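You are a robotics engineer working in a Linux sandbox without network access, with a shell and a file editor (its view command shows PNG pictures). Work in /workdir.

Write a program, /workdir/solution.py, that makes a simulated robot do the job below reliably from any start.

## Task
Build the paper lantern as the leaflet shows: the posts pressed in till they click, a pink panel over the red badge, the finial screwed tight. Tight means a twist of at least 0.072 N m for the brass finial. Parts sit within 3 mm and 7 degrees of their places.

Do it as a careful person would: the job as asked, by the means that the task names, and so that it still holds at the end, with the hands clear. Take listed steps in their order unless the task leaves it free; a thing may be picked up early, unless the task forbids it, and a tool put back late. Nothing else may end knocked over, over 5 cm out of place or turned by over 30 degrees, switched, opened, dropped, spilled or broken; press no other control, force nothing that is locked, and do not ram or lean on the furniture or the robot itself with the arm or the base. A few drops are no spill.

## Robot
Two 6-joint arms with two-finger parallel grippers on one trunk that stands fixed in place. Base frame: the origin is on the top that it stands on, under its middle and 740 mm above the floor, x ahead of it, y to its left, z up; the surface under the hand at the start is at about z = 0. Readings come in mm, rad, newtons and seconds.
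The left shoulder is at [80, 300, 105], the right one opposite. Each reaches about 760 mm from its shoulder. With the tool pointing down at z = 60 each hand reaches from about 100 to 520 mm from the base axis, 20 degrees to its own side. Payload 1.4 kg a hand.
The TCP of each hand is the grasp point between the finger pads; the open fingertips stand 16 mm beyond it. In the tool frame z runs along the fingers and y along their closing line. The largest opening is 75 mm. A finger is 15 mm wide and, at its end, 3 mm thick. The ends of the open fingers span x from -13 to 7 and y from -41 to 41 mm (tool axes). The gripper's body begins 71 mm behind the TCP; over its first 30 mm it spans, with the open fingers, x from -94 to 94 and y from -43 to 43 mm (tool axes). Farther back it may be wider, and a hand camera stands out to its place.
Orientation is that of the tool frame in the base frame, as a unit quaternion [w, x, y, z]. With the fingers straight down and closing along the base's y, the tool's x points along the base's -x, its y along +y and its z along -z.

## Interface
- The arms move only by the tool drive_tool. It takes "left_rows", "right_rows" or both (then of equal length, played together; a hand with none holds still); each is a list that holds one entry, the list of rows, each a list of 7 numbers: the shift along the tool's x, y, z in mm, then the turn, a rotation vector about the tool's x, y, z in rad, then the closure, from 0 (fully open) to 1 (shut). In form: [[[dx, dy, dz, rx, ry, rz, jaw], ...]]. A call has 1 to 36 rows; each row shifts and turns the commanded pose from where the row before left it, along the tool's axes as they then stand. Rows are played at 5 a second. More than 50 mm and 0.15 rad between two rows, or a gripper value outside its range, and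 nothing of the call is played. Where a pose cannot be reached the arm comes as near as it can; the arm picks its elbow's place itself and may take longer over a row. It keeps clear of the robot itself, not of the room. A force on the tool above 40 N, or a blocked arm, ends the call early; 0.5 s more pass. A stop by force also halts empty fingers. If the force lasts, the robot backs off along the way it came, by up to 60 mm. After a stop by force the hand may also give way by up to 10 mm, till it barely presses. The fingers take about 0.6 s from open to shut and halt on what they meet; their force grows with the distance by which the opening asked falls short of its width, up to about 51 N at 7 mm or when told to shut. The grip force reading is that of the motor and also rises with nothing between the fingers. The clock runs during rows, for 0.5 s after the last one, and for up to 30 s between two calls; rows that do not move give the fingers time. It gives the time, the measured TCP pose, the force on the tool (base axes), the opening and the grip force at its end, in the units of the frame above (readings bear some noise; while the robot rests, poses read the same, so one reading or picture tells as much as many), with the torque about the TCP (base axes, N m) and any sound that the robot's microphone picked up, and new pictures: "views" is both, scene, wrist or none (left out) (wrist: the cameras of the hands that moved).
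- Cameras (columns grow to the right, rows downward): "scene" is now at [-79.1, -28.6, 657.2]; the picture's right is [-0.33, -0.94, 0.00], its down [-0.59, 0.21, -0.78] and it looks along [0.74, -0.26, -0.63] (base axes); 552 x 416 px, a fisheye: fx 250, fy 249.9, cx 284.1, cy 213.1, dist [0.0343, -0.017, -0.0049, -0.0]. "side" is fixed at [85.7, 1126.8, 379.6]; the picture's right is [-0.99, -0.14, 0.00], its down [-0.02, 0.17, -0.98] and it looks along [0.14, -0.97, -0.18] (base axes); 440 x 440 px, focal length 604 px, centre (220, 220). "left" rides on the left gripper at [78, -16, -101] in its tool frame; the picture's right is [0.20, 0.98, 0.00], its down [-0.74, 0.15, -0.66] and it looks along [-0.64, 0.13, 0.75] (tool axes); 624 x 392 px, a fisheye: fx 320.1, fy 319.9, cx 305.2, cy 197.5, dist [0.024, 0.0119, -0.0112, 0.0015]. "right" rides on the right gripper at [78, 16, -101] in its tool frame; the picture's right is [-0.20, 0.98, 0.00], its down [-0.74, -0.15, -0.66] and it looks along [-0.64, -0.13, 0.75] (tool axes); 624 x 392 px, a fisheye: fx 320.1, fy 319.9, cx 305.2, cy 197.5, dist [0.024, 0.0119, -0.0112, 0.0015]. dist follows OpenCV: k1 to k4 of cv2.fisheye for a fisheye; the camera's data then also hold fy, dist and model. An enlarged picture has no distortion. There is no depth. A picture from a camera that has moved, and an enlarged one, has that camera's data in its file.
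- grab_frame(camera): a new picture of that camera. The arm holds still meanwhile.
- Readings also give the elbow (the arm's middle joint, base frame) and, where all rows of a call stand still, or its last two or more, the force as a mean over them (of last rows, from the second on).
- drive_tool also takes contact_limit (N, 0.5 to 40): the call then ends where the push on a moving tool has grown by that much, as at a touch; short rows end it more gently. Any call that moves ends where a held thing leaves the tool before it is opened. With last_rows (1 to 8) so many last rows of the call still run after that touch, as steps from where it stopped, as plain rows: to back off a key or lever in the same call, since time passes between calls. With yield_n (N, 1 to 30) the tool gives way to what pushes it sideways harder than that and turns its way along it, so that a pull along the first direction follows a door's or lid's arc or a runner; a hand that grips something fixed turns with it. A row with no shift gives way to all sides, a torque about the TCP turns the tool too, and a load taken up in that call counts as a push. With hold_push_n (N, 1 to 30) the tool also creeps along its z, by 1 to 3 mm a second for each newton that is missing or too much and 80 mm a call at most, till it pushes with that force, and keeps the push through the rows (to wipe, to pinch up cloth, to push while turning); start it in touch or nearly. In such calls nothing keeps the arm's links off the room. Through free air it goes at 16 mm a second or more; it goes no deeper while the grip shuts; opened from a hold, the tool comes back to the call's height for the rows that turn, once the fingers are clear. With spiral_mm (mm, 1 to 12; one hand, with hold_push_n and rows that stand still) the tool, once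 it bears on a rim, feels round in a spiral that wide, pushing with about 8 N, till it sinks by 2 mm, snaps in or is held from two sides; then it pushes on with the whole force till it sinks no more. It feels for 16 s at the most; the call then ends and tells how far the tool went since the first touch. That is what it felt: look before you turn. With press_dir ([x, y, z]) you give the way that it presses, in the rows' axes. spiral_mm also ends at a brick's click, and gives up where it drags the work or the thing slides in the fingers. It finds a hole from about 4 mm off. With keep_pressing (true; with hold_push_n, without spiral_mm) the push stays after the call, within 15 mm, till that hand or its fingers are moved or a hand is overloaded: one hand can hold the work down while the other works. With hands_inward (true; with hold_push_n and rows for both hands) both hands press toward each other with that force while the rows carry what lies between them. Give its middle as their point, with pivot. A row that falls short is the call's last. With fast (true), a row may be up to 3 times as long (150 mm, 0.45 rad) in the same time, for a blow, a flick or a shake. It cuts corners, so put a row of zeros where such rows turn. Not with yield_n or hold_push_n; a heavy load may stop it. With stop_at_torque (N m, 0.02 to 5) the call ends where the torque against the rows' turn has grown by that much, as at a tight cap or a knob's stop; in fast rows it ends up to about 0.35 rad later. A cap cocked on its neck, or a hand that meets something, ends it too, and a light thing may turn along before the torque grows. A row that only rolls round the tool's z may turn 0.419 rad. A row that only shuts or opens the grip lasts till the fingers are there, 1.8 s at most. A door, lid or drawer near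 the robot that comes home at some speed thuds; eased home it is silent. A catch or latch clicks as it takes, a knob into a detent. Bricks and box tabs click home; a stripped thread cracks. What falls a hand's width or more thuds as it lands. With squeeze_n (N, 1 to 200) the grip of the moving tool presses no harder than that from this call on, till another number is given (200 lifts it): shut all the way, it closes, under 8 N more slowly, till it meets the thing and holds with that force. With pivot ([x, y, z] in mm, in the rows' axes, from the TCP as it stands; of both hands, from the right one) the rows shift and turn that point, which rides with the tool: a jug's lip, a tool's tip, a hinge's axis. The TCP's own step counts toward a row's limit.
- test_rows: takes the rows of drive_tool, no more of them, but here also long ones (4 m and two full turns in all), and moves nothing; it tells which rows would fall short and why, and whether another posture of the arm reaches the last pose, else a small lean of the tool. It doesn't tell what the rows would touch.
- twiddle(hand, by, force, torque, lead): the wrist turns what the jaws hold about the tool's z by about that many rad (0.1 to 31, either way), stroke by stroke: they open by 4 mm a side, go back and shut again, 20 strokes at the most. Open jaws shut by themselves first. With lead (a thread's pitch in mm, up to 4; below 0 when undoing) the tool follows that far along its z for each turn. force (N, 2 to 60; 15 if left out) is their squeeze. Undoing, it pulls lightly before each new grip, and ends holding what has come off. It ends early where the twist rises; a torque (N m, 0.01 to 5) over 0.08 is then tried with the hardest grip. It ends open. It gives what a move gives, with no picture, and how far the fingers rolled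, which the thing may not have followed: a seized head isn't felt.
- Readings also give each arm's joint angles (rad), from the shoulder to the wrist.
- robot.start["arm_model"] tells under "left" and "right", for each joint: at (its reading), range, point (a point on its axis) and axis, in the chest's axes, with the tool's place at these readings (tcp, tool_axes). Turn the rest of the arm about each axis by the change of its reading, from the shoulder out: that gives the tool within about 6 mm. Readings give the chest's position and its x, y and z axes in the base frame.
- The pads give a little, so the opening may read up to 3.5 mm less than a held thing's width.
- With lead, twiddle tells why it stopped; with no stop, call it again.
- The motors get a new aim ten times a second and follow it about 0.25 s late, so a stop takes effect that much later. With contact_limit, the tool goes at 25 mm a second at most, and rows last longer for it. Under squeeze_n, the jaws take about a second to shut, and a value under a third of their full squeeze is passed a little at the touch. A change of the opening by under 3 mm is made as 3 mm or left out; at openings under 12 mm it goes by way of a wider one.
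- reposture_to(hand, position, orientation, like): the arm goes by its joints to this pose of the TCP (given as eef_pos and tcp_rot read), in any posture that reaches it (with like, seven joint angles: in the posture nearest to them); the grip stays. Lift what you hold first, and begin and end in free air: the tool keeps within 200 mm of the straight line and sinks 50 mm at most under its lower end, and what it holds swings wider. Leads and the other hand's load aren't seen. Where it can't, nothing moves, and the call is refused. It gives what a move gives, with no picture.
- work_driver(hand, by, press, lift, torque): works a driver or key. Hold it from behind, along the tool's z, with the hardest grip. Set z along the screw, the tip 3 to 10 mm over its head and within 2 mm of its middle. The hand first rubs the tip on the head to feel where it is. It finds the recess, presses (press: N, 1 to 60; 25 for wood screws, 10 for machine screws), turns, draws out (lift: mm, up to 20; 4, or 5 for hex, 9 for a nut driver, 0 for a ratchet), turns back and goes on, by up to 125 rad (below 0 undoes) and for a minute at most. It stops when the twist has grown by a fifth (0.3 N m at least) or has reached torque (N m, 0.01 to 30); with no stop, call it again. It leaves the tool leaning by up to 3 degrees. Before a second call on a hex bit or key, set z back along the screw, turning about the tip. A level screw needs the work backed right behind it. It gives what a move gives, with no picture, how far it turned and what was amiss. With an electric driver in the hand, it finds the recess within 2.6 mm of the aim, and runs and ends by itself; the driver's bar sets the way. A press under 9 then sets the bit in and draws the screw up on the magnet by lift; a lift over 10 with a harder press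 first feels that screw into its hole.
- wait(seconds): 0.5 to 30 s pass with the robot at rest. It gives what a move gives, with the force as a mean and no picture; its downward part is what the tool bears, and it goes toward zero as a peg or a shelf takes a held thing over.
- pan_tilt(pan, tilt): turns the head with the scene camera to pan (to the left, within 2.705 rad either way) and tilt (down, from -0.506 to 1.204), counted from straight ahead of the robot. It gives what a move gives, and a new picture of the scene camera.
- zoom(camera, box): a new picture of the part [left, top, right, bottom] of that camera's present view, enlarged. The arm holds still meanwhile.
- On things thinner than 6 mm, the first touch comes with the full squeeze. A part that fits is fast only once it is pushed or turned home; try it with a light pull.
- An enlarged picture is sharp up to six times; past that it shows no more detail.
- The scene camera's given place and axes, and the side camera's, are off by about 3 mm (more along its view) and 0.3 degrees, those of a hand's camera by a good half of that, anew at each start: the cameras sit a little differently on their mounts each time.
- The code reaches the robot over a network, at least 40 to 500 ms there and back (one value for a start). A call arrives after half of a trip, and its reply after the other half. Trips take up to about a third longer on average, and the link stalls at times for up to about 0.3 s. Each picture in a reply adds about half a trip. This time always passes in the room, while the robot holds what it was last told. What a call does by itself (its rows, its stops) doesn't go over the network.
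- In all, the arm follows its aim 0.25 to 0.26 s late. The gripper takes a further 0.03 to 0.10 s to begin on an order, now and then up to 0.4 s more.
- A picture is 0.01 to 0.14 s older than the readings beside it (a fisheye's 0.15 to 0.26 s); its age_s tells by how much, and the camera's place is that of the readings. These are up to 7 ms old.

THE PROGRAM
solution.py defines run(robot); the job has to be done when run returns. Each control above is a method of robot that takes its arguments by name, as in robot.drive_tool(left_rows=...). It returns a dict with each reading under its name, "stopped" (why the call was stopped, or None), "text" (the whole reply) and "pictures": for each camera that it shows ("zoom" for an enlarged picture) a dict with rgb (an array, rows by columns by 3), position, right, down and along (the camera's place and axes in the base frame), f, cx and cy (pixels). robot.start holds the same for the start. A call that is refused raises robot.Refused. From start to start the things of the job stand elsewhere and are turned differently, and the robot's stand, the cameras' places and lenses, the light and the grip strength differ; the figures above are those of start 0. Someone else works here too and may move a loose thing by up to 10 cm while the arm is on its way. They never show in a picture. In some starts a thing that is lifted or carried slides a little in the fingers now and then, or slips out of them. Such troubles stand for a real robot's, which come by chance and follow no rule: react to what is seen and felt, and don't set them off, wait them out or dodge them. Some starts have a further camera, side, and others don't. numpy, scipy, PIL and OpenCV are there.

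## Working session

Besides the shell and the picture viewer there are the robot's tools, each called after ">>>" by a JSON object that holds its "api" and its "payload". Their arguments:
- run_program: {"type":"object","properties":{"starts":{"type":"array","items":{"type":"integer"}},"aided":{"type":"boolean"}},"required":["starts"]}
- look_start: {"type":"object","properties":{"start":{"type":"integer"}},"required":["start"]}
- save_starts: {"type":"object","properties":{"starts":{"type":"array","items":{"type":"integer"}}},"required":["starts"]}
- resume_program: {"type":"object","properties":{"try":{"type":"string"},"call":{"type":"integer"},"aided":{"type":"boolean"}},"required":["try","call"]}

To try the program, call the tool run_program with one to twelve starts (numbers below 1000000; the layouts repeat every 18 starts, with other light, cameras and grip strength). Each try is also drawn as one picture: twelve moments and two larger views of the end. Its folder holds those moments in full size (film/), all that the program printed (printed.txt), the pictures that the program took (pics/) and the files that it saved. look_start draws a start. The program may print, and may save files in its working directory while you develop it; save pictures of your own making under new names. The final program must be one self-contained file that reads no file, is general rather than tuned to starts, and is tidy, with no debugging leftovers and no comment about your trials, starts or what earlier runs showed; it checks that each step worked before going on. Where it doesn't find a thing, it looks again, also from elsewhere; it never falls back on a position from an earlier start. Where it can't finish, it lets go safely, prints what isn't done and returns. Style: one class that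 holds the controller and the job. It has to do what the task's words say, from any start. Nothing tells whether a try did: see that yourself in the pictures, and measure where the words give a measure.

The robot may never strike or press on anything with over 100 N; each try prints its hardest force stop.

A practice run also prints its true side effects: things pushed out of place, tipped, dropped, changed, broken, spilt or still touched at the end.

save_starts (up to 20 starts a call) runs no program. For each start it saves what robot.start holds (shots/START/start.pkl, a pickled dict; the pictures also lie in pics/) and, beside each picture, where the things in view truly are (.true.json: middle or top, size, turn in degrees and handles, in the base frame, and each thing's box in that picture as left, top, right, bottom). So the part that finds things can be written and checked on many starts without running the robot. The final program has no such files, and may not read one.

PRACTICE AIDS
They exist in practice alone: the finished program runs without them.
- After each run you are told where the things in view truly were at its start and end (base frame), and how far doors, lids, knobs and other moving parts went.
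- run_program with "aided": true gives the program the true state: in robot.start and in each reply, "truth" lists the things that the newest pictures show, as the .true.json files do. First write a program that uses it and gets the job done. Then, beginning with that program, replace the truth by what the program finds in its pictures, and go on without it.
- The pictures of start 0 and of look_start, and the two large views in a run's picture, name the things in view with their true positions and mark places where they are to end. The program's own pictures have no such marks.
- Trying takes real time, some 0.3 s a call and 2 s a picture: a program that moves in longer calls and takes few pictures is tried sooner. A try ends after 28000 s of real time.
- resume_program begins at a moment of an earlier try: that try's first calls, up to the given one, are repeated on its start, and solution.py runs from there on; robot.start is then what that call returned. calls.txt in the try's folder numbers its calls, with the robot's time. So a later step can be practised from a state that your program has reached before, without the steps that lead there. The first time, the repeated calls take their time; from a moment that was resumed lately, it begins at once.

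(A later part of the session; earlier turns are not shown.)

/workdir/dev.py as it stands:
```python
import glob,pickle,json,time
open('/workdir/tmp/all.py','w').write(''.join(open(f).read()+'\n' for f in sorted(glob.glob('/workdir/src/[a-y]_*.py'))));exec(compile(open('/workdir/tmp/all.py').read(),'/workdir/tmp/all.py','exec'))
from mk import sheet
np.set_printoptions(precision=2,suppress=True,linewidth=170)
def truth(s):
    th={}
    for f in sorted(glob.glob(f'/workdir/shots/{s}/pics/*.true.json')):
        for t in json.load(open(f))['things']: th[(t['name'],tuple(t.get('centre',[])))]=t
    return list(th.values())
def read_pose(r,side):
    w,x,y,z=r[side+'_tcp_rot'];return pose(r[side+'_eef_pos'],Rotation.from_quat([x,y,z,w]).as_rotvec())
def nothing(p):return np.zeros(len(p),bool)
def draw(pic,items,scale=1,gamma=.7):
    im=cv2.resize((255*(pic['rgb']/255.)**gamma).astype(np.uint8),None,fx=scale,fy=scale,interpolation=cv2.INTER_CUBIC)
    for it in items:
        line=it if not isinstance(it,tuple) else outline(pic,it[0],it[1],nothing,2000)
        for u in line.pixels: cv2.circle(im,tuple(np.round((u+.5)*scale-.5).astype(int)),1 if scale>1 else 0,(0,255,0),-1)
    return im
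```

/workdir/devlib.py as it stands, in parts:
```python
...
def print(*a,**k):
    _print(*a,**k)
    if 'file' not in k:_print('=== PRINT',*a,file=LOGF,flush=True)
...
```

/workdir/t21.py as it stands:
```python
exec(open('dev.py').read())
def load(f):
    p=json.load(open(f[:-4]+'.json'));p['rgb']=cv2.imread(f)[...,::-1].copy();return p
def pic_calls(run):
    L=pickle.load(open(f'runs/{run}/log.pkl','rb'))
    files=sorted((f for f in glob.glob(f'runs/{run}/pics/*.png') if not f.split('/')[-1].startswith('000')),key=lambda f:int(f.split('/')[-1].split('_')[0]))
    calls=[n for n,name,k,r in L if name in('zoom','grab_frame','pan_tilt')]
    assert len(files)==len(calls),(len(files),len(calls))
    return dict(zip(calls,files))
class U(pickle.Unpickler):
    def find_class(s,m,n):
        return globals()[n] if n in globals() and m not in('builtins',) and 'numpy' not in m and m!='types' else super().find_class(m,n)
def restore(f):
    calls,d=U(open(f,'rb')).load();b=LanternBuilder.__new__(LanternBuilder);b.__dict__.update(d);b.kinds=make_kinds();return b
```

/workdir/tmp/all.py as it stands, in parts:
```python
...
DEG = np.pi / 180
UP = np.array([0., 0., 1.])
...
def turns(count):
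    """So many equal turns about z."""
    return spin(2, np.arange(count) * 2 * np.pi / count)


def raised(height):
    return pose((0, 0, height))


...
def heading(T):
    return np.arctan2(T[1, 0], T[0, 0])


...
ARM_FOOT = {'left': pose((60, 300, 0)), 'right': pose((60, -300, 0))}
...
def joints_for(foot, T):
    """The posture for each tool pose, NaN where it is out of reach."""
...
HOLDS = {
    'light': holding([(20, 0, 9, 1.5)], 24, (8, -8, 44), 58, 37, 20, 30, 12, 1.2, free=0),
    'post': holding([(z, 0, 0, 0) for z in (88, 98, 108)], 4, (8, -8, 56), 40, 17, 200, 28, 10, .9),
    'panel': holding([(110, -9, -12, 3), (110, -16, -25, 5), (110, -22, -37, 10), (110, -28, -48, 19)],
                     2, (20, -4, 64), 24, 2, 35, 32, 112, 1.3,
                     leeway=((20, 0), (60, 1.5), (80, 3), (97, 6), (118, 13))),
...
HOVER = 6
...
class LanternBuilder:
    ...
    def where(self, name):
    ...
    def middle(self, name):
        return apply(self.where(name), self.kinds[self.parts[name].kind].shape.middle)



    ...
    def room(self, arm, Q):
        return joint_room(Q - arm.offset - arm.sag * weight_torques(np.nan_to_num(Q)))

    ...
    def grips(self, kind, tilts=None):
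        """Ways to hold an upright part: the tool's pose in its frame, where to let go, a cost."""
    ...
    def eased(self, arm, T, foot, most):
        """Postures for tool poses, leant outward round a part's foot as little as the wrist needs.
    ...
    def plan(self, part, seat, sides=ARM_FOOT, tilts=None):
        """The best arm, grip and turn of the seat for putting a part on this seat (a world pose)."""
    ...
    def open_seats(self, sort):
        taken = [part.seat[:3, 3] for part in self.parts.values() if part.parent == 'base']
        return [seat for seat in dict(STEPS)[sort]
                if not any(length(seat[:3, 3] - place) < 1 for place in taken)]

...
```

```bash
cd /workdir && cat > t32.py <<'E'
exec(open('t21.py').read())
import time
b=restore('runs/031_start117/ck_pinkpanel1.pkl')
print({k:(p.sort,p.parent,b.middle(k).round()) for k,p in b.parts.items()})
for sort in ('pink panel','green panel'):
  for seat in b.open_seats(sort):
    S=b.where('base')@seat
    print(sort,S[:3,3],heading(S)/DEG)
    for part in b.parts.values():
        if part.sort==sort and part.parent!='base':
            t=time.time();p=b.plan(part,S)
            print('   ',part.name,p and (p.cost,p.arm.side,np.arccos(-p.grip[2,2])/DEG,p.let_go),time.time()-t)
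# detail
part=[p for p in b.parts.values() if p.sort=='pink panel' and p.parent!='base'][0]
seat=b.where('base')@b.open_seats('pink panel')[0]
hold,seat_turns=HOLDS['panel'],turns(2)
G,let_go,cost=(np.array(v) for v in zip(*b.grips('panel')))
T,back=b.where(part.name),raised(-hold.back)
picks=np.stack([T@G@back,T@G,raised(hold.lift)@T@G],1)
seats=seat@seat_turns@G[:,None]
loose=seats.copy();loose[...,2,3]+=let_go[:,None]
heights=[hold.entry+HOVER]+[h for h,_ in hold.leeway[1:-1]]
for side in ARM_FOOT:
    arm=b.arms[side]
    Qa=joints_for(arm.foot.local,picks)
    down,leans=zip(*(b.eased(arm,raised(h)@seats,seat[:3,3]+h*UP,np.interp(h,*zip(*hold.leeway))*DEG) for h in heights))
    Qb=np.stack([*down,joints_for(arm.foot.local,loose),joints_for(arm.foot.local,loose@back)],2)
    ra=b.room(arm,Qa);rb=b.room(arm,Qb)
    print(side)
    for g in range(len(G)):
        k=rb[g].min(1).argmax()
        if rb[g,k].min()>-.1:print(g,'tilt %.0f'%(np.arccos(-G[g,2,2])/DEG),let_go[g],'pick',ra[g],'put',rb[g,k],Qb[g,k,rb[g,k].argmin()])
E
python t32.py
```

```text
{'base': ('base', None, array([289., 227.,  13.])), 'post 1': ('post', 'base', array([316., 172.,  81.])), 'post 2': ('post', 'base', array([343., 254.,  81.])), 'pink panel 2': ('pink panel', 'kit', array([293., 521.,  63.])), 'post 3': ('post', 'base', array([261., 281.,  81.])), 'green panel 3': ('green panel', 'kit', array([363., 523.,  63.])), 'post 4': ('post', 'base', array([234., 199.,  81.])), 'green panel 4': ('green panel', 'kit', array([433., 525.,  63.])), 'frame': ('frame', None, array([270.,  -7.,  40.])), 'roof': ('roof', None, array([429.,  -7.,  33.])), 'finial': ('finial', None, array([ 344., -228.,   15.])), 'light': ('light', 'base', array([289., 227.,  37.])), 'pink panel 1': ('pink panel', 'base',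 array([329., 213.,  81.]))}
pink panel [247.81 240.17  26.03] -108.45353500112314
    pink panel 2 None 0.03708696365356445
green panel [274.98 185.77  26.05] -18.453540166070393
    green panel 3 (np.float64(9.160464120801127), 'left', np.float64(24.00000000000002), np.int64(3)) 0.04276108741760254
    green panel 4 (np.float64(15.577010892325), 'left', np.float64(27.999999999999993), np.int64(3)) 0.042429447174072266
green panel [302.21 267.34  26.07] 161.5464598339296
    green panel 3 (np.float64(9.924295856422297), 'left', np.float64(24.00000000000002), np.int64(3)) 0.043236494064331055
    green panel 4 (np.float64(15.687568856792328), 'left', np.float64(27.999999999999993), np.int64(3)) 0.045041799545288086
left
72 tilt 4 10 pick [-0.15 -0.16 -0.16] put [-0.05  0.03 -0.03 -0.06  0.2   0.01] [-0.45 -0.31  1.82  1.56 -0.08  1.44]
73 tilt 4 10 pick [0.05 0.25 0.13] put [-0.05  0.03 -0.03 -0.06  0.2   0.01] [-0.45 -0.31  1.82  1.56 -0.08  1.44]
74 tilt 0 10 pick [-0.18 -0.18 -0.18] put [-0.04  0.03 -0.03 -0.06  0.2   0.01] [-0.16 -0.31  1.81  1.55  0.01 -1.41]
75 tilt 0 10 pick [0.11 0.31 0.18] put [-0.04  0.03 -0.03 -0.06  0.2   0.01] [-0.16 -0.31  1.81  1.55  0.01 -1.41]
76 tilt 4 10 pick [-0.21 -0.21 -0.2 ] put [-0.04  0.03 -0.03 -0.06  0.2   0.01] [-0.21 -0.31  1.81  1.55 -0.06 -1.46]
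77 tilt 4 10 pick [0.16 0.36 0.23] put [-0.04  0.03 -0.03 -0.06  0.2   0.01] [-0.21 -0.31  1.81  1.55 -0.06 -1.46]
78 tilt 8 10 pick [-0.24 -0.23 -0.23] put [-0.04  0.03 -0.03 -0.06  0.2   0.  ] [-0.26 -0.32  1.8   1.55 -0.14 -1.51]
79 tilt 8 10 pick [0.22 0.41 0.29] put [-0.04  0.03 -0.03 -0.06  0.2   0.  ] [-0.26 -0.32  1.8   1.55 -0.14 -1.51]
80 tilt 12 10 pick [-0.28 -0.26 -0.26] put [-0.05  0.02 -0.04 -0.06  0.2  -0.  ] [-0.31 -0.32  1.8   1.56 -0.21 -1.56]
81 tilt 12 10 pick [0.27 0.46 0.34] put [-0.05  0.02 -0.04 -0.06  0.2  -0.  ] [-0.31 -0.32  1.8   1.56 -0.21 -1.56]
82 tilt 16 10 pick [-0.31 -0.28 -0.28] put [-0.06  0.01 -0.05 -0.07  0.19 -0.02] [-0.36 -0.31  1.8   1.57 -0.28 -1.61]
83 tilt 16 10 pick [0.32 0.52 0.39] put [-0.06  0.01 -0.05 -0.07  0.19 -0.02] [-0.36 -0.31  1.8   1.57 -0.28 -1.61]
84 tilt 20 10 pick [-0.35 -0.31 -0.31] put [-0.08  0.   -0.06 -0.09  0.18 -0.03] [-0.41 -0.31  1.81  1.58 -0.36 -1.66]
85 tilt 20 10 pick [0.37 0.57 0.44] put [-0.08  0.   -0.06 -0.09  0.18 -0.03] [-0.41 -0.31  1.81  1.58 -0.36 -1.66]
96 tilt 4 19 pick [-0.17 -0.18 -0.18] put [-0.    0.05  0.01 -0.02  0.21  0.01] [-0.41 -0.32  1.87  1.51 -0.08  1.48]
97 tilt 4 19 pick [0.1  0.3  0.17] put [-0.    0.05  0.01 -0.02  0.21  0.01] [-0.41 -0.32  1.87  1.51 -0.08  1.48]
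98 tilt 0 19 pick [-0.2 -0.2 -0.2] put [-0.    0.05  0.01 -0.02  0.21  0.02] [-0.2  -0.32  1.86  1.51  0.01 -1.44]
99 tilt 0 19 pick [0.16 0.35 0.23] put [-0.    0.05  0.01 -0.02  0.21  0.02] [-0.2  -0.32  1.86  1.51  0.01 -1.44]
100 tilt 4 19 pick [-0.22 -0.22 -0.22] put [-0.    0.05  0.01 -0.01  0.21  0.02] [-0.24 -0.32  1.86  1.51 -0.06 -1.49]
101 tilt 4 19 pick [0.21 0.41 0.28] put [-0.    0.05  0.01 -0.01  0.21  0.02] [-0.24 -0.32  1.86  1.51 -0.06 -1.49]
102 tilt 8 19 pick [-0.25 -0.24 -0.24] put [-0.    0.05  0.01 -0.02  0.21  0.01] [-0.28 -0.32  1.86  1.51 -0.14 -1.53]
103 tilt 8 19 pick [0.27 0.46 0.33] put [-0.    0.05  0.01 -0.02  0.21  0.01] [-0.28 -0.32  1.86  1.51 -0.14 -1.53]
104 tilt 12 19 pick [-0.29 -0.27 -0.26] put [-0.01  0.05  0.01 -0.02  0.21  0.01] [-0.33 -0.32  1.86  1.52 -0.21 -1.58]
105 tilt 12 19 pick [0.32 0.51 0.39] put [-0.01  0.05  0.01 -0.02  0.21  0.01] [-0.33 -0.32  1.86  1.52 -0.21 -1.58]
106 tilt 16 19 pick [-0.32 -0.29 -0.29] put [-0.02  0.05 -0.   -0.03  0.2  -0.01] [-0.37 -0.32  1.86  1.53 -0.28 -1.62]
107 tilt 16 19 pick [0.37 0.57 0.44] put [-0.02  0.05 -0.   -0.03  0.2  -0.01] [-0.37 -0.32  1.86  1.53 -0.28 -1.62]
108 tilt 20 19 pick [-0.35 -0.32 -0.32] put [-0.04  0.05 -0.01 -0.04  0.19 -0.02] [-0.42 -0.31  1.86  1.54 -0.36 -1.67]
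109 tilt 20 19 pick [0.42 0.62 0.49] put [-0.04  0.05 -0.01 -0.04  0.19 -0.02] [-0.42 -0.31  1.86  1.54 -0.36 -1.67]
right
22 tilt 40 3 pick [-1. -1. -1.] put [ 0.12  0.07 -0.07  0.06  0.45  0.54] [ 1.22  0.9   0.34  1.15 -0.03 -0.01]
23 tilt 40 3 pick [-1. -1. -1.] put [ 0.12  0.07 -0.07  0.06  0.45  0.54] [ 1.22  0.9   0.34  1.15 -0.03 -0.01]
24 tilt 44 3 pick [-1. -1. -1.] put [0.12 0.25 0.08 0.15 0.63 0.73] [ 1.22  0.83  0.49  1.04 -0.03 -0.01]
25 tilt 44 3 pick [-1. -1. -1.] put [0.12 0.25 0.08 0.15 0.63 0.73] [ 1.22  0.83  0.49  1.04 -0.03 -0.01]
26 tilt 48 3 pick [-1. -1. -1.] put [0.11 0.48 0.33 0.14 0.77 0.89] [ 1.22  0.76  0.52  0.99 -0.03 -0.  ]
27 tilt 48 3 pick [-1. -1. -1.] put [0.11 0.48 0.33 0.14 0.77 0.89] [ 1.22  0.76  0.52  0.99 -0.03 -0.  ]
28 tilt 52 3 pick [-1. -1. -1.] put [0.21 0.65 0.54 0.42 0.9  1.03] [ 1.22  0.72  0.62  0.9  -0.03 -0.  ]
29 tilt 52 3 pick [-1. -1. -1.] put [0.21 0.65 0.54 0.42 0.9  1.03] [ 1.22  0.72  0.62  0.9  -0.03 -0.  ]
30 tilt 56 3 pick [-1. -1. -1.] put [0.46 0.8  0.7  0.6  1.01 1.08] [ 1.22  0.6   0.87  0.7  -0.03 -0.  ]
31 tilt 56 3 pick [-1. -1. -1.] put [0.46 0.8  0.7  0.6  1.01 1.08] [ 1.22  0.6   0.87  0.7  -0.03 -0.  ]
32 tilt 60 3 pick [-1. -1. -1.] put [0.63 0.92 0.83 0.75 1.08 1.08] [ 1.22  0.52  1.04  0.54 -0.03  0.  ]
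33 tilt 60 3 pick [-1. -1. -1.] put [0.63 0.92 0.83 0.75 1.08 1.08] [ 1.22  0.52  1.04  0.54 -0.03  0.  ]
34 tilt 64 3 pick [-1. -1. -1.] put [0.78 1.02 0.95 0.88 1.08 1.08] [ 1.22  0.46  1.19  0.38 -0.03  0.  ]
35 tilt 64 3 pick [-1. -1. -1.] put [0.78 1.02 0.95 0.88 1.08 1.08] [ 1.22  0.46  1.19  0.38 -0.03  0.  ]
58 tilt 40 5 pick [-1. -1. -1.] put [0.14 0.1  0.13 0.09 0.48 0.59] [ 1.22  0.82  0.49  1.05 -0.03 -0.01]
59 tilt 40 5 pick [-1. -1. -1.] put [0.14 0.1  0.13 0.09 0.48 0.59] [ 1.22  0.82  0.49  1.05 -0.03 -0.01]
60 tilt 44 5 pick [-1. -1. -1.] put [0.13 0.32 0.1  0.05 0.65 0.76] [ 1.22  0.85  0.46  1.04 -0.03 -0.01]
61 tilt 44 5 pick [-1. -1. -1.] put [0.13 0.32 0.1  0.05 0.65 0.76] [ 1.22  0.85  0.46  1.04 -0.03 -0.01]
62 tilt 48 5 pick [-1. -1. -1.] put [0.12 0.52 0.39 0.23 0.78 0.91] [ 1.22  0.78  0.53  0.97 -0.03 -0.  ]
63 tilt 48 5 pick [-1. -1. -1.] put [0.12 0.52 0.39 0.23 0.78 0.91] [ 1.22  0.78  0.53  0.97 -0.03 -0.  ]
64 tilt 52 5 pick [-1. -1. -1.] put [0.28 0.68 0.57 0.46 0.9  1.04] [ 1.22  0.71  0.69  0.84 -0.03 -0.  ]
65 tilt 52 5 pick [-1. -1. -1.] put [0.28 0.68 0.57 0.46 0.9  1.04] [ 1.22  0.71  0.69  0.84 -0.03 -0.  ]
66 tilt 56 5 pick [-1. -1. -1.] put [0.49 0.8  0.71 0.62 1.   1.08] [ 1.22  0.61  0.9   0.66 -0.03 -0.  ]
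67 tilt 56 5 pick [-1. -1. -1.] put [0.49 0.8  0.71 0.62 1.   1.08] [ 1.22  0.61  0.9   0.66 -0.03 -0.  ]
68 tilt 60 5 pick [-1. -1. -1.] put [0.65 0.92 0.84 0.76 1.08 1.08] [ 1.22  0.54  1.06  0.5  -0.03  0.  ]
69 tilt 60 5 pick [-1. -1. -1.] put [0.65 0.92 0.84 0.76 1.08 1.08] [ 1.22  0.54  1.06  0.5  -0.03  0.  ]
70 tilt 64 5 pick [-1. -1. -1.] put [0.78 1.02 0.94 0.87 1.08 1.08] [ 1.22  0.49  1.19  0.35 -0.03  0.  ]
71 tilt 64 5 pick [-1. -1. -1.] put [0.78 1.02 0.94 0.87 1.08 1.08] [ 1.22  0.49  1.19  0.35 -0.03  0.  ]
94 tilt 40 10 pick [-1. -1. -1.] put [0.15 0.1  0.13 0.09 0.49 0.6 ] [ 1.22  0.85  0.5   1.04 -0.03 -0.01]
95 tilt 40 10 pick [-1. -1. -1.] put [0.15 0.1  0.13 0.09 0.49 0.6 ] [ 1.22  0.85  0.5   1.04 -0.03 -0.01]
```

```bash
cd /workdir && sed -n 297,325p runs/031_start117/log.txt | cut -c1-220; ls runs/031_start117/fit_19* runs/031_start117/fit_20*
```

```text
   truth post 4 [235.0, 201.0, 81.0] -108.0 0 est 234.0 199.5 80.5 -18.8 0.0
#189 t321 checkpoint post4 call 189
#189 t321 === pick pink panel 1 left tilt 12 z 57
   #190 t326 l move 7 at 283.7 209.7 217.5 qerr 0.3 -9.1 18.5 -7.9 -0.3 1.5 way [ 1 -1 -1 -1  1  1] trim -0.1 -4.3 -5.7 5.0 -0.4 1.2 off -1.4 0.7 -3.4 F 0.0 -1.2 -4.3 w 24.0
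   #191 t330 l move 18 at 224.2 485.2 175.2 qerr -2.4 -4.1 13.0 -11.5 0.6 -0.7 way [ 1  1 -1  1 -1 -1] trim -0.1 -2.6 -3.4 3.0 -0.2 0.7 off 0.6 -0.5 -2.3 F -0.6 -2.6 -3.7 w 24.0
   #192 t332 l move 6 at 223.6 490.4 111.8 qerr -2.9 -4.3 12.9 -10.0 -3.0 3.1 way [ 1  1  1 -1  1 -1] trim -0.1 -1.5 -2.1 1.8 -0.1 0.4 off -0.5 -0.8 -2.2 F -0.5 -2.1 0.4 w 24.0
   #193 t332 see left camera pink panel 1 True sc 0.61 sh 292 su 5 d 0.1 1.2 -0.0 | -4.6 0.0 0.3 cpu 0.16
   #194 t333 l move 1 at 233.9 491.0 110.9 qerr 0.2 -3.6 14.5 -14.6 3.5 -0.4 way [-1  1 -1  1 -1 -1] trim 1.4 0.6 -8.5 6.8 1.4 -1.1 off 0.3 -0.5 -2.8 F -2.9 -1.4 -1.9 w 24.0
   #195 t335 l move 6 at 229.7 500.5 64.5 qerr -4.0 -2.4 4.4 -0.9 -1.8 -9.4 way [ 1  1  1 -1 -1  1] trim 1.4 0.6 -8.5 6.8 1.4 -1.1 off 0.3 -1.3 -0.5 F 1.1 -0.2 1.7 w 24.0
   #196 t335 see left camera pink panel 1 False sc 0.39 sh 505 su 13 d 0.0 0.0 0.0 | -0.0 -0.0 0.0 cpu 0.12
   #197 t335 see left camera pink panel 1 False sc 0.44 sh 519 su 7 d 0.0 0.0 0.0 | 0.0 -0.0 -0.0 cpu 0.13
#198 t335 === LOSE pink panel 1
   truth pink panel 1 [226.0, 521.0, 63.0] -88.0 2 est 228.6 519.1 62.7 -88.0 4.6
=== PRINT the pink panel 1 is not where it was
#198 t335 checkpoint lost198 call 198
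   #200 t339 l move 7 at 235.3 489.4 109.3 qerr -2.7 6.8 8.2 -9.9 3.0 -3.3 way [-1 -1 -1  1 -1 -1] trim 1.4 0.6 -8.5 6.8 1.4 -1.1 off 1.3 -0.6 -3.8 F 0.0 1.0 -1.6 w 24.0
   #201 t343 l move 16 at 10.5 773.5 213.4 qerr 3.2 -24.6 42.0 -13.9 1.3 -1.0 way [ 1  1 -1  1  1  1] trim 0.8 0.4 -5.1 4.1 0.8 -0.7 off -0.9 -4.5 -1.0 F 1.9 -7.0 -4.0 w 24.0
   #202 t343 see scene pink panel 1 True sc 0.90 sh 1117 su 1 d -0.1 -0.5 -0.1 | -2.0 -0.1 -0.4 cpu 0.05
#202 t343 === pick pink panel 1 left tilt 12 z 57
=== PRINT no free way for the left arm
#202 t343 === pick pink panel 1 left tilt 12 z 57
=== PRINT no free way for the left arm
#202 t343 === pick pink panel 1 left tilt 12 z 57
=== PRINT no free way for the left arm
#202 t343 === pick pink panel 1 left tilt 12 z 57
=== PRINT no free way for the left arm
#202 t343 === pick pink panel 1 left tilt 12 z 57
=== PRINT no free way for the left arm
#202 t343 === pick pink panel 1 left tilt 12 z 57
runs/031_start117/fit_193l.jpg
runs/031_start117/fit_196l.jpg
runs/031_start117/fit_197l.jpg
runs/031_start117/fit_202s.jpg
runs/031_start117/fit_205l.jpg
runs/031_start117/fit_207l.jpg
```

```bash
cd /workdir && python - <<'E'
import pickle
s=pickle.load(open('shots/9/start.pkl','rb'))
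print(s['arm_model']['left'])
E
for s in 114 123; do echo == $s; ls runs/031_start$s | grep -v fit_ | tr '\n' ' '; grep -E "LOSE|truth base|loose base|rests base" runs/031_start$s/log.txt | head -12| cut -c1-200; done; sed -n 1,200p runs/031_start123/log.txt | grep -nE "move|base|===" | cut -c1-150 | head -70
```

```text
{'at': [-1.08559, 0.36442, 0.0, 1.44374, 1.33064, 1.57778, -1.07896], 'range': [[-2.58309, 3.01942], [-1.53589, 2.05949], [0.0, 0.0], [0.03491, 3.05433], [-1.53589, 1.53589], [0.03491, 3.10669], [-2.05949, 2.05949]], 'point': [[60.0, 300.0, -40.9], [69.4, 317.7, 0.0], [69.4, 317.7, 0.0], [113.2, 400.9, 246.7], [230.9, 624.0, 247.4], [249.4, 659.2, 173.5], [230.8, 624.4, 138.1]], 'axis': [[0.0, 0.0, -1.0], [-0.8846, 0.4664, 0.0], [0.0, 0.0, 0.0], [-0.8846, 0.4664, 0.0], [-0.8846, 0.4664, 0.0], [0.4664, 0.8846, 0.0028], [0.0049, -0.0057, 1.0]], 'slides': [False, False, False, False, False, False, False], 'tcp': [186.1, 624.9, 7.3], 'tool_axes': [[-1.0, -0.0066, 0.0049], [-0.0066, 1.0, 0.0058], [-0.0049, 0.0057, -1.0]]}
== 114
calls.txt ck_end.pkl film film.png log.pkl log.txt pics printed.txt solution.py #9 t15    loose base scene f636 267.0 -161.0 0.0 merit 1.09 score 0.90 share 1.00 at 270.4 -165.3 2.1 lean 0
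#11 t18    loose base scene f1531 270.4 -165.3 0.0 merit 0.98 score 0.79 share 1.00 at 271.1 -165.3 3.2 lean 0
#11 t18    rests base (0,) 0.0 -0.0 -3.2 | 0.1 0.0 0.0
== 123
calls.txt ck_end.pkl ck_frame.pkl ck_greenpanel3.pkl ck_greenpanel4.pkl ck_light.pkl ck_lost303.pkl ck_lost355.pkl ck_pinkpanel1.pkl ck_pinkpanel2.pkl ck_post1.pkl ck_post2.pkl ck_post3.pkl ck_post4.pkl ck_roof.pkl film film.png log.pkl log.txt pics printed.txt solution.py #10 t16    loose base scene f520 306.0 -80.0 0.0 merit 1.08 score 0.89 share 1.00 at 308.2 -80.3 6.2 lean 0
#11 t16    loose base scene f1273 308.1 -80.2 0.0 merit 0.99 score 0.81 share 1.00 at 305.8 -80.6 8.3 lean 0
#11 t16    rests base (0,) 0.1 -0.0 -8.3 | 0.0 0.3 0.0
#303 t529 === LOSE base
   truth base [299.0, -47.0, 31.0] -75.0 21 est 306.5 -81.6 13.1 -65.5 0.1
#307 t536    loose base scene f633 306.5 -81.6 0.0 merit 0.96 score 0.84 share 1.00 at 324.1 -42.7 0.0 lean 0
#308 t536    loose base scene f1021 324.2 -42.6 0.0 merit 0.94 score 0.79 share 1.00 at 323.5 -42.4 0.2 lean 0
#308 t536    rests base (0,) 0.0 -0.0 -0.2 | 0.1 0.0 0.0
#355 t612 === LOSE finial
#371 t648 === LOSE finial
1:   #1 t2 l move 4 at 379.6 295.0 216.3 qerr 0.0 11.4 -0.5 -2.9 -1.5 0.0 way [ 0 -1  0  0  0  0] trim 0.0 0.0 0.0 0.0 0.0 0.0 off 2.0 0.2 -3.2 F -0.6
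2:   #2 t3 r move 4 at 379.5 -294.5 217.7 qerr 0.0 4.2 -7.5 5.0 -0.0 0.0 way [ 0 -1  0  0  0  0] trim 0.0 0.0 0.0 0.0 0.0 0.0 off 0.4 0.0 0.6 F 7.8 -0
3:   #3 t10 l move 33 at -181.5 715.9 220.6 qerr -0.8 -16.2 23.0 -17.9 9.6 9.3 way [ 1  1 -1 -1  0  1] trim 0.0 0.0 0.0 0.0 0.0 0.0 off 1.6 0.4 1.8 F 
4:   #4 t12 r move 6 at 402.8 -194.9 248.1 qerr -1.9 -3.4 1.5 2.7 0.9 -3.5 way [ 1 -1 -1 -1  1 -1] trim 0.0 0.0 0.0 0.0 0.0 0.0 off -0.9 -1.3 0.5 F 1.
5:#10 t16    loose base scene f520 306.0 -80.0 0.0 merit 1.08 score 0.89 share 1.00 at 308.2 -80.3 6.2 lean 0
6:#11 t16    loose base scene f1273 308.1 -80.2 0.0 merit 0.99 score 0.81 share 1.00 at 305.8 -80.6 8.3 lean 0
7:#11 t16    rests base (0,) 0.1 -0.0 -8.3 | 0.0 0.3 0.0
8:   #11 t16 see scene base True sc 0.82 sh 1579 su 2 d -0.1 -0.0 8.1 | -0.1 -0.3 -0.0 cpu 0.25
29:   #19 t36 r move 16 at 222.6 -506.5 230.9 qerr 4.4 -0.8 -1.4 -4.5 10.6 -7.1 way [-1 -1  1 -1  1 -1] trim 0.0 0.0 0.0 0.0 0.0 0.0 off 0.0 -1.5 0.9 
42:   #24 t47 r move 27 at 412.5 28.5 222.3 qerr -2.1 -7.1 6.7 -9.2 -7.2 -4.7 way [ 1  1 -1 -1 -1 -1] trim 0.0 0.0 0.0 0.0 0.0 0.0 off 0.4 0.3 2.0 F -
46:   #27 t52 r move 11 at 281.9 -96.8 126.3 qerr 0.6 -1.0 9.2 -4.5 2.9 -0.6 way [-1 -1  1  1 -1  1] trim 0.0 0.0 0.0 0.0 0.0 0.0 off -0.8 -0.9 -1.9 F
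47:   #28 t52 see right camera base True sc 0.89 sh 899 su 3 d 2.4 0.5 -1.0 | 1.5 -1.2 -2.7 cpu 0.07
53:   #29 t58 r move 21 at 233.1 -138.4 77.6 qerr 0.3 3.2 1.3 6.0 -0.8 2.1 way [ 1 -1  1 -1  1 -1] trim 0.0 0.0 0.0 0.0 0.0 0.0 off -0.6 -1.5 -0.8 F 1
54:   #30 t58 see right camera base True sc 0.70 sh 682 su 4 d -5.9 1.4 5.9 | 0.8 1.6 0.1 cpu 0.47
58:   #31 t64 r move 24 at 304.6 -112.6 145.8 qerr 0.1 -1.0 4.3 0.9 -2.0 1.8 way [-1 -1 -1 -1 -1  1] trim 0.0 0.0 0.0 0.0 0.0 0.0 off -1.1 -0.4 -1.5 F
59:   #32 t68 r move 17 at 273.0 -154.6 146.8 qerr 0.6 -2.1 2.7 2.2 -0.6 -3.9 way [-1 -1  1  1 -1  1] trim 0.0 0.0 0.0 0.0 0.0 0.0 off -1.2 0.1 -0.6 F
60:   #33 t68 see right camera base True sc 0.84 sh 852 su 1 d -0.1 0.6 -0.4 | -0.0 -0.1 -0.1 cpu 0.10
63:   #34 t71 r move 7 at 202.4 -77.1 153.3 qerr -1.9 -5.5 7.9 -9.8 -2.2 5.4 way [ 1 -1 -1  1  1  1] trim 0.0 0.0 0.0 0.0 0.0 0.0 off 0.5 0.3 -0.2 F 1
64:   #35 t71 see right camera base True sc 0.81 sh 721 su 2 d -1.6 0.4 0.3 | 0.1 0.0 0.1 cpu 0.14
70:#35 t71 === pick light right tilt 8 z 29
71:   #36 t76 r move 18 at 174.6 -467.6 76.3 qerr 0.6 3.3 0.5 -1.9 -2.2 -4.8 way [-1  1  1  1 -1 -1] trim 0.0 0.0 0.0 0.0 0.0 0.0 off 0.3 -0.1 -0.6 F 
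73:   #38 t78 r move 6 at 189.0 -472.8 31.0 qerr -1.3 -4.1 2.2 2.4 -0.6 -3.1 way [ 1  1  1 -1  1  1] trim 0.0 0.0 0.0 0.0 0.0 0.0 off -0.7 0.8 0.1 F -
75:   #41 t83 r move 6 at 187.6 -470.6 59.3 qerr 4.7 3.1 -1.7 7.3 6.2 2.5 way [ 1 -1 -1  1  1  1] trim 0.0 0.0 0.0 0.0 0.0 0.0 off -0.5 1.4 -0.5 F -1.
76:#41 t83 === place light
77:   #42 t86 r move 13 at 330.1 -407.7 131.9 qerr 1.9 1.0 4.8 1.7 6.4 4.1 way [ 1  1 -1  1  1 -1] trim 0.0 0.0 0.0 0.0 0.0 0.0 off -1.5 0.3 -2.0 F -4
78:   #43 t90 r move 14 at 305.0 -83.2 88.9 qerr -2.5 -0.2 3.3 -0.7 -2.5 -0.9 way [ 1  1 -1  1  1  1] trim 0.0 0.0 0.0 0.0 0.0 0.0 off -0.3 -0.8 -0.7 
80:#44 t90 === MOVED light 0.5 -0.5 1.7 | -2.2 -0.8 0.5
81:   #45 t92 r move 3 at 305.3 -82.5 59.6 qerr -1.6 12.2 -5.3 3.0 -1.1 -1.1 way [ 1 -1  1 -1  1  1] trim 0.0 0.0 0.0 0.0 0.0 0.0 off 0.5 -0.1 -2.3 F 
82:   #47 t92 see scene base True sc 0.72 sh 1001 su 0 d -0.2 0.2 0.4 | 0.0 0.0 -0.0 cpu 0.28
83:   #47 t92 see right camera base True sc 0.87 sh 952 su 2 d -0.3 0.7 0.1 | 0.1 -0.0 0.0 cpu 0.07
86:#47 t92 === MOVED light 0.3 -0.8 1.6 | 1.2 0.1 1.4
89:   #48 t96 r move 5 at 305.6 -81.9 55.3 qerr 0.9 1.1 -1.7 5.5 1.3 -2.4 way [-1  1  1 -1  1  1] trim 0.0 0.0 0.0 0.0 0.0 0.0 off -0.6 -0.6 0.1 F -0.
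90:   #49 t98 r move 5 at 305.4 -81.8 54.4 qerr -0.2 1.2 1.9 1.3 -0.6 5.3 way [-1  1  1 -1 -1  1] trim -0.5 -0.7 1.0 -3.3 -0.8 1.4 off -0.9 -0.4 -0.8 
91:   #50 t99 r move 5 at 307.5 -81.7 55.8 qerr -0.9 -0.0 -2.2 -0.1 3.9 -4.5 way [-1  1  1 -1  1 -1] trim -0.4 -1.4 -0.1 -4.0 -0.4 -1.8 off 1.3 -0.4 0
92:   #51 t101 r move 5 at 305.8 -80.9 54.6 qerr 0.1 1.1 1.2 -1.6 -2.9 3.7 way [ 1  1  1 -1 -1  1] trim 0.1 -1.4 1.2 -4.0 -2.8 1.0 off -0.5 0.5 -0.6 F
94:   #52 t103 r move 5 at 305.8 -80.9 42.7 qerr 1.6 -1.9 -8.0 11.2 -0.4 1.6 way [ 1  1  1 -1  1 -1] trim 0.1 -1.4 1.2 -4.0 -2.8 1.0 off -0.5 0.5 2.5 
96:   #53 t104 r move 1 at 305.8 -80.9 42.6 qerr 1.6 -1.0 -6.6 8.9 -0.4 1.0 way [-1  1  1 -1  1 -1] trim 0.1 -1.4 1.2 -4.0 -2.8 1.0 off -0.4 0.5 1.9 F
98:   #55 t107 r move 7 at 298.6 -85.3 89.4 qerr -1.4 3.5 8.3 -6.0 -2.0 -2.4 way [-1 -1 -1  1  1 -1] trim 0.1 -1.4 1.2 -4.0 -2.8 1.0 off -0.5 -0.8 -3.
99:   #57 t107 see scene base True sc 0.71 sh 1421 su 0 d -0.0 -0.1 0.1 | -0.0 -0.0 -0.0 cpu 0.18
100:   #57 t107 see right camera base True sc 0.79 sh 1098 su 4 d 0.8 0.8 0.1 | 0.1 -0.0 -0.1 cpu 0.16
106:#57 t107 === pick post 1 right tilt 12 z 88
107:   #58 t112 r move 10 at 200.0 12.0 172.4 qerr -2.0 0.4 -2.2 1.1 -3.7 0.1 way [ 1  1 -1  1 -1 -1] trim 0.1 -0.8 0.7 -2.4 -1.7 0.6 off 0.2 0.2 0.5 
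108:   #59 t114 r move 5 at 229.5 75.0 150.1 qerr -4.3 -15.0 19.1 -5.8 -6.4 1.7 way [ 1  1 -1  1  1 -1] trim 0.0 -0.5 0.4 -1.4 -1.0 0.3 off -0.5 -2.7 
110:   #61 t116 r move 7 at 230.4 86.2 101.7 qerr -4.9 -7.9 5.3 1.6 -9.5 -4.0 way [ 1  1  1 -1  1  1] trim 0.0 -0.5 0.4 -1.4 -1.0 0.3 off -0.0 -1.6 1.
112:   #63 t118 r move 1 at 230.6 90.1 98.9 qerr 2.3 3.4 -2.1 -6.4 4.1 6.8 way [ 1  1 -1 -1  1  1] trim 2.5 3.5 -2.2 -2.2 3.8 2.3 off 0.2 2.0 -0.8 F -
113:   #64 t118 r move 1 at 229.4 87.6 98.9 qerr 2.2 2.3 -0.8 4.4 0.6 -1.3 way [-1 -1  1  1 -1 -1] trim 1.4 1.8 -1.1 1.0 1.7 -1.1 off -1.0 -0.5 -0.7 F
114:   #66 t122 r move 6 at 229.4 87.4 128.0 qerr -0.6 0.4 -6.0 4.9 -3.5 -5.0 way [-1  1 -1  1 -1 -1] trim 1.4 1.8 -1.1 1.0 1.7 -1.1 off -0.1 0.1 1.3 
115:#66 t122 === place post 1
116:   #67 t124 r move 9 at 267.8 39.5 170.8 qerr 0.5 13.8 -7.0 7.8 3.5 1.9 way [-1 -1  1  1 -1  1] trim 0.8 1.1 -0.7 0.6 1.0 -0.6 off 0.4 0.0 -3.5 F 
117:   #68 t126 r move 7 at 326.2 -24.0 147.2 qerr 1.9 4.1 -1.6 2.0 -2.4 -3.8 way [-1 -1  1 -1  1  1] trim 0.5 0.6 -0.4 0.4 0.6 -0.4 off -0.7 0.6 -1.1
119:   #70 t129 r move 3 at 324.9 -25.5 118.7 qerr 1.4 9.2 -1.0 6.9 0.3 2.4 way [-1 -1  1 -1 -1  1] trim 0.3 0.4 -0.2 0.2 0.4 -0.2 off -1.3 -0.5 -3.0 
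120:   #72 t129 see scene base True sc 0.82 sh 1171 su 0 d 0.1 -0.1 0.0 | -0.0 -0.0 -0.0 cpu 0.10
121:   #72 t129 see right camera base True sc 0.82 sh 640 su 3 d -0.2 0.9 0.2 | 0.1 0.0 -0.0 cpu 0.12
126:   #73 t132 r move 5 at 325.7 -25.8 114.0 qerr -1.0 5.1 2.9 3.5 -2.2 -0.1 way [-1 -1  1 -1 -1 -1] trim 0.3 0.4 -0.2 0.2 0.4 -0.2 off -1.0 -1.1 -2.
127:   #74 t134 r move 5 at 327.1 -24.8 117.3 qerr -0.6 2.2 -6.0 4.6 -0.3 -4.5 way [ 1 -1  1 -1  1 -1] trim 0.9 -2.7 -2.0 -1.9 1.7 -0.1 off 0.4 -0.1 0
129:   #75 t136 r move 5 at 326.5 -24.1 103.4 qerr 2.4 0.4 -4.0 3.0 3.0 3.6 way [ 1 -1  1 -1  1  1] trim 0.9 -2.7 -2.0 -1.9 1.7 -0.1 off -0.2 0.6 0.8 
131:   #76 t137 r move 1 at 326.6 -24.3 103.2 qerr 1.8 0.3 -3.0 2.0 2.6 1.2 way [-1 -1  1 -1 -1 -1] trim 0.9 -2.7 -2.0 -1.9 1.7 -0.1 off -0.0 0.4 0.6 
133:   #77 t138 r move 1 at 326.2 -24.7 101.6 qerr 1.8 2.3 0.8 0.6 2.0 0.5 way [-1 -1  1 -1 -1 -1] trim 0.9 -2.7 -2.0 -1.9 1.7 -0.1 off -0.5 0.0 -1.0 
134:   #78 t139 r move 1 at 325.9 -24.7 100.9 qerr 1.8 3.5 1.7 0.2 0.8 0.5 way [-1 -1 -1 -1 -1 -1] trim 0.9 -2.7 -2.0 -1.9 1.7 -0.1 off -0.7 0.0 -1.7 
135:   #79 t140 r move 1 at 326.1 -24.5 99.8 qerr 1.8 7.3 0.6 0.3 0.8 -0.2 way [-1 -1 -1 -1 -1 -1] trim 0.9 -2.7 -2.0 -1.9 1.7 -0.1 off -0.6 0.2 -2.8 
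137:   #80 t141 r move 1 at 325.0 -25.6 94.7 qerr 1.8 12.9 12.9 -6.1 -0.3 -0.7 way [-1 -1 -1 -1 -1 -1] trim 0.9 -2.7 -2.0 -1.9 1.7 -0.1 off -1.7 -0.9 
138:   #81 t143 r move 1 at 326.8 -24.1 102.7 qerr 0.6 1.5 -2.3 0.2 -0.3 0.3 way [-1 -1 -1  1 -1  1] trim 0.9 -2.7 -2.0 -1.9 1.7 -0.1 off 0.1 0.6 0.1 
139:   #83 t146 r move 7 at 318.9 -28.8 148.9 qerr -2.9 5.5 3.5 -5.0 -1.5 -4.4 way [ 1 -1 -1  1 -1  1] trim 0.9 -2.7 -2.0 -1.9 1.7 -0.1 off 1.2 -0.2 -
143:#83 t146 === pick post 2 right tilt 16 z 88
144:   #84 t149 r move 8 at 326.5 -20.4 300.6 qerr 1.6 7.6 -22.8 11.3 1.5 3.1 way [ 1 -1 -1  1 -1 -1] trim 0.5 -1.6 -1.2 -1.1 1.0 -0.1 off -0.2 0.5 2.
145:   #85 t152 r move 10 at 299.8 70.8 150.2 qerr -0.4 -4.3 -0.7 4.1 0.3 1.5 way [ 1  1  1 -1 -1 -1] trim 0.3 -1.0 -0.7 -0.7 0.6 -0.0 off -0.5 -1.0 1
147:   #87 t154 r move 7 at 300.3 84.3 102.4 qerr -1.0 -5.9 0.7 2.9 1.4 -1.5 way [ 1  1  1 -1  1  1] trim 0.3 -1.0 -0.7 -0.7 0.6 -0.0 off 0.2 -1.1 2.3
149:   #89 t155 r move 1 at 300.2 86.6 100.7 qerr -0.5 0.3 -3.3 -0.0 -4.1 -1.0 way [ 1  1 -1 -1 -1  1] trim 0.8 2.0 -1.1 -2.1 -0.1 0.7 off 0.0 0.8 0.8
150:   #91 t159 r move 6 at 300.7 88.2 129.7 qerr 0.8 -4.6 5.1 -7.1 0.1 0.6 way [ 1  1 -1  1 -1  1] trim 0.8 2.0 -1.1 -2.1 -0.1 0.7 off 0.0 0.8 0.8 F 
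151:#91 t159 === place post 2
```

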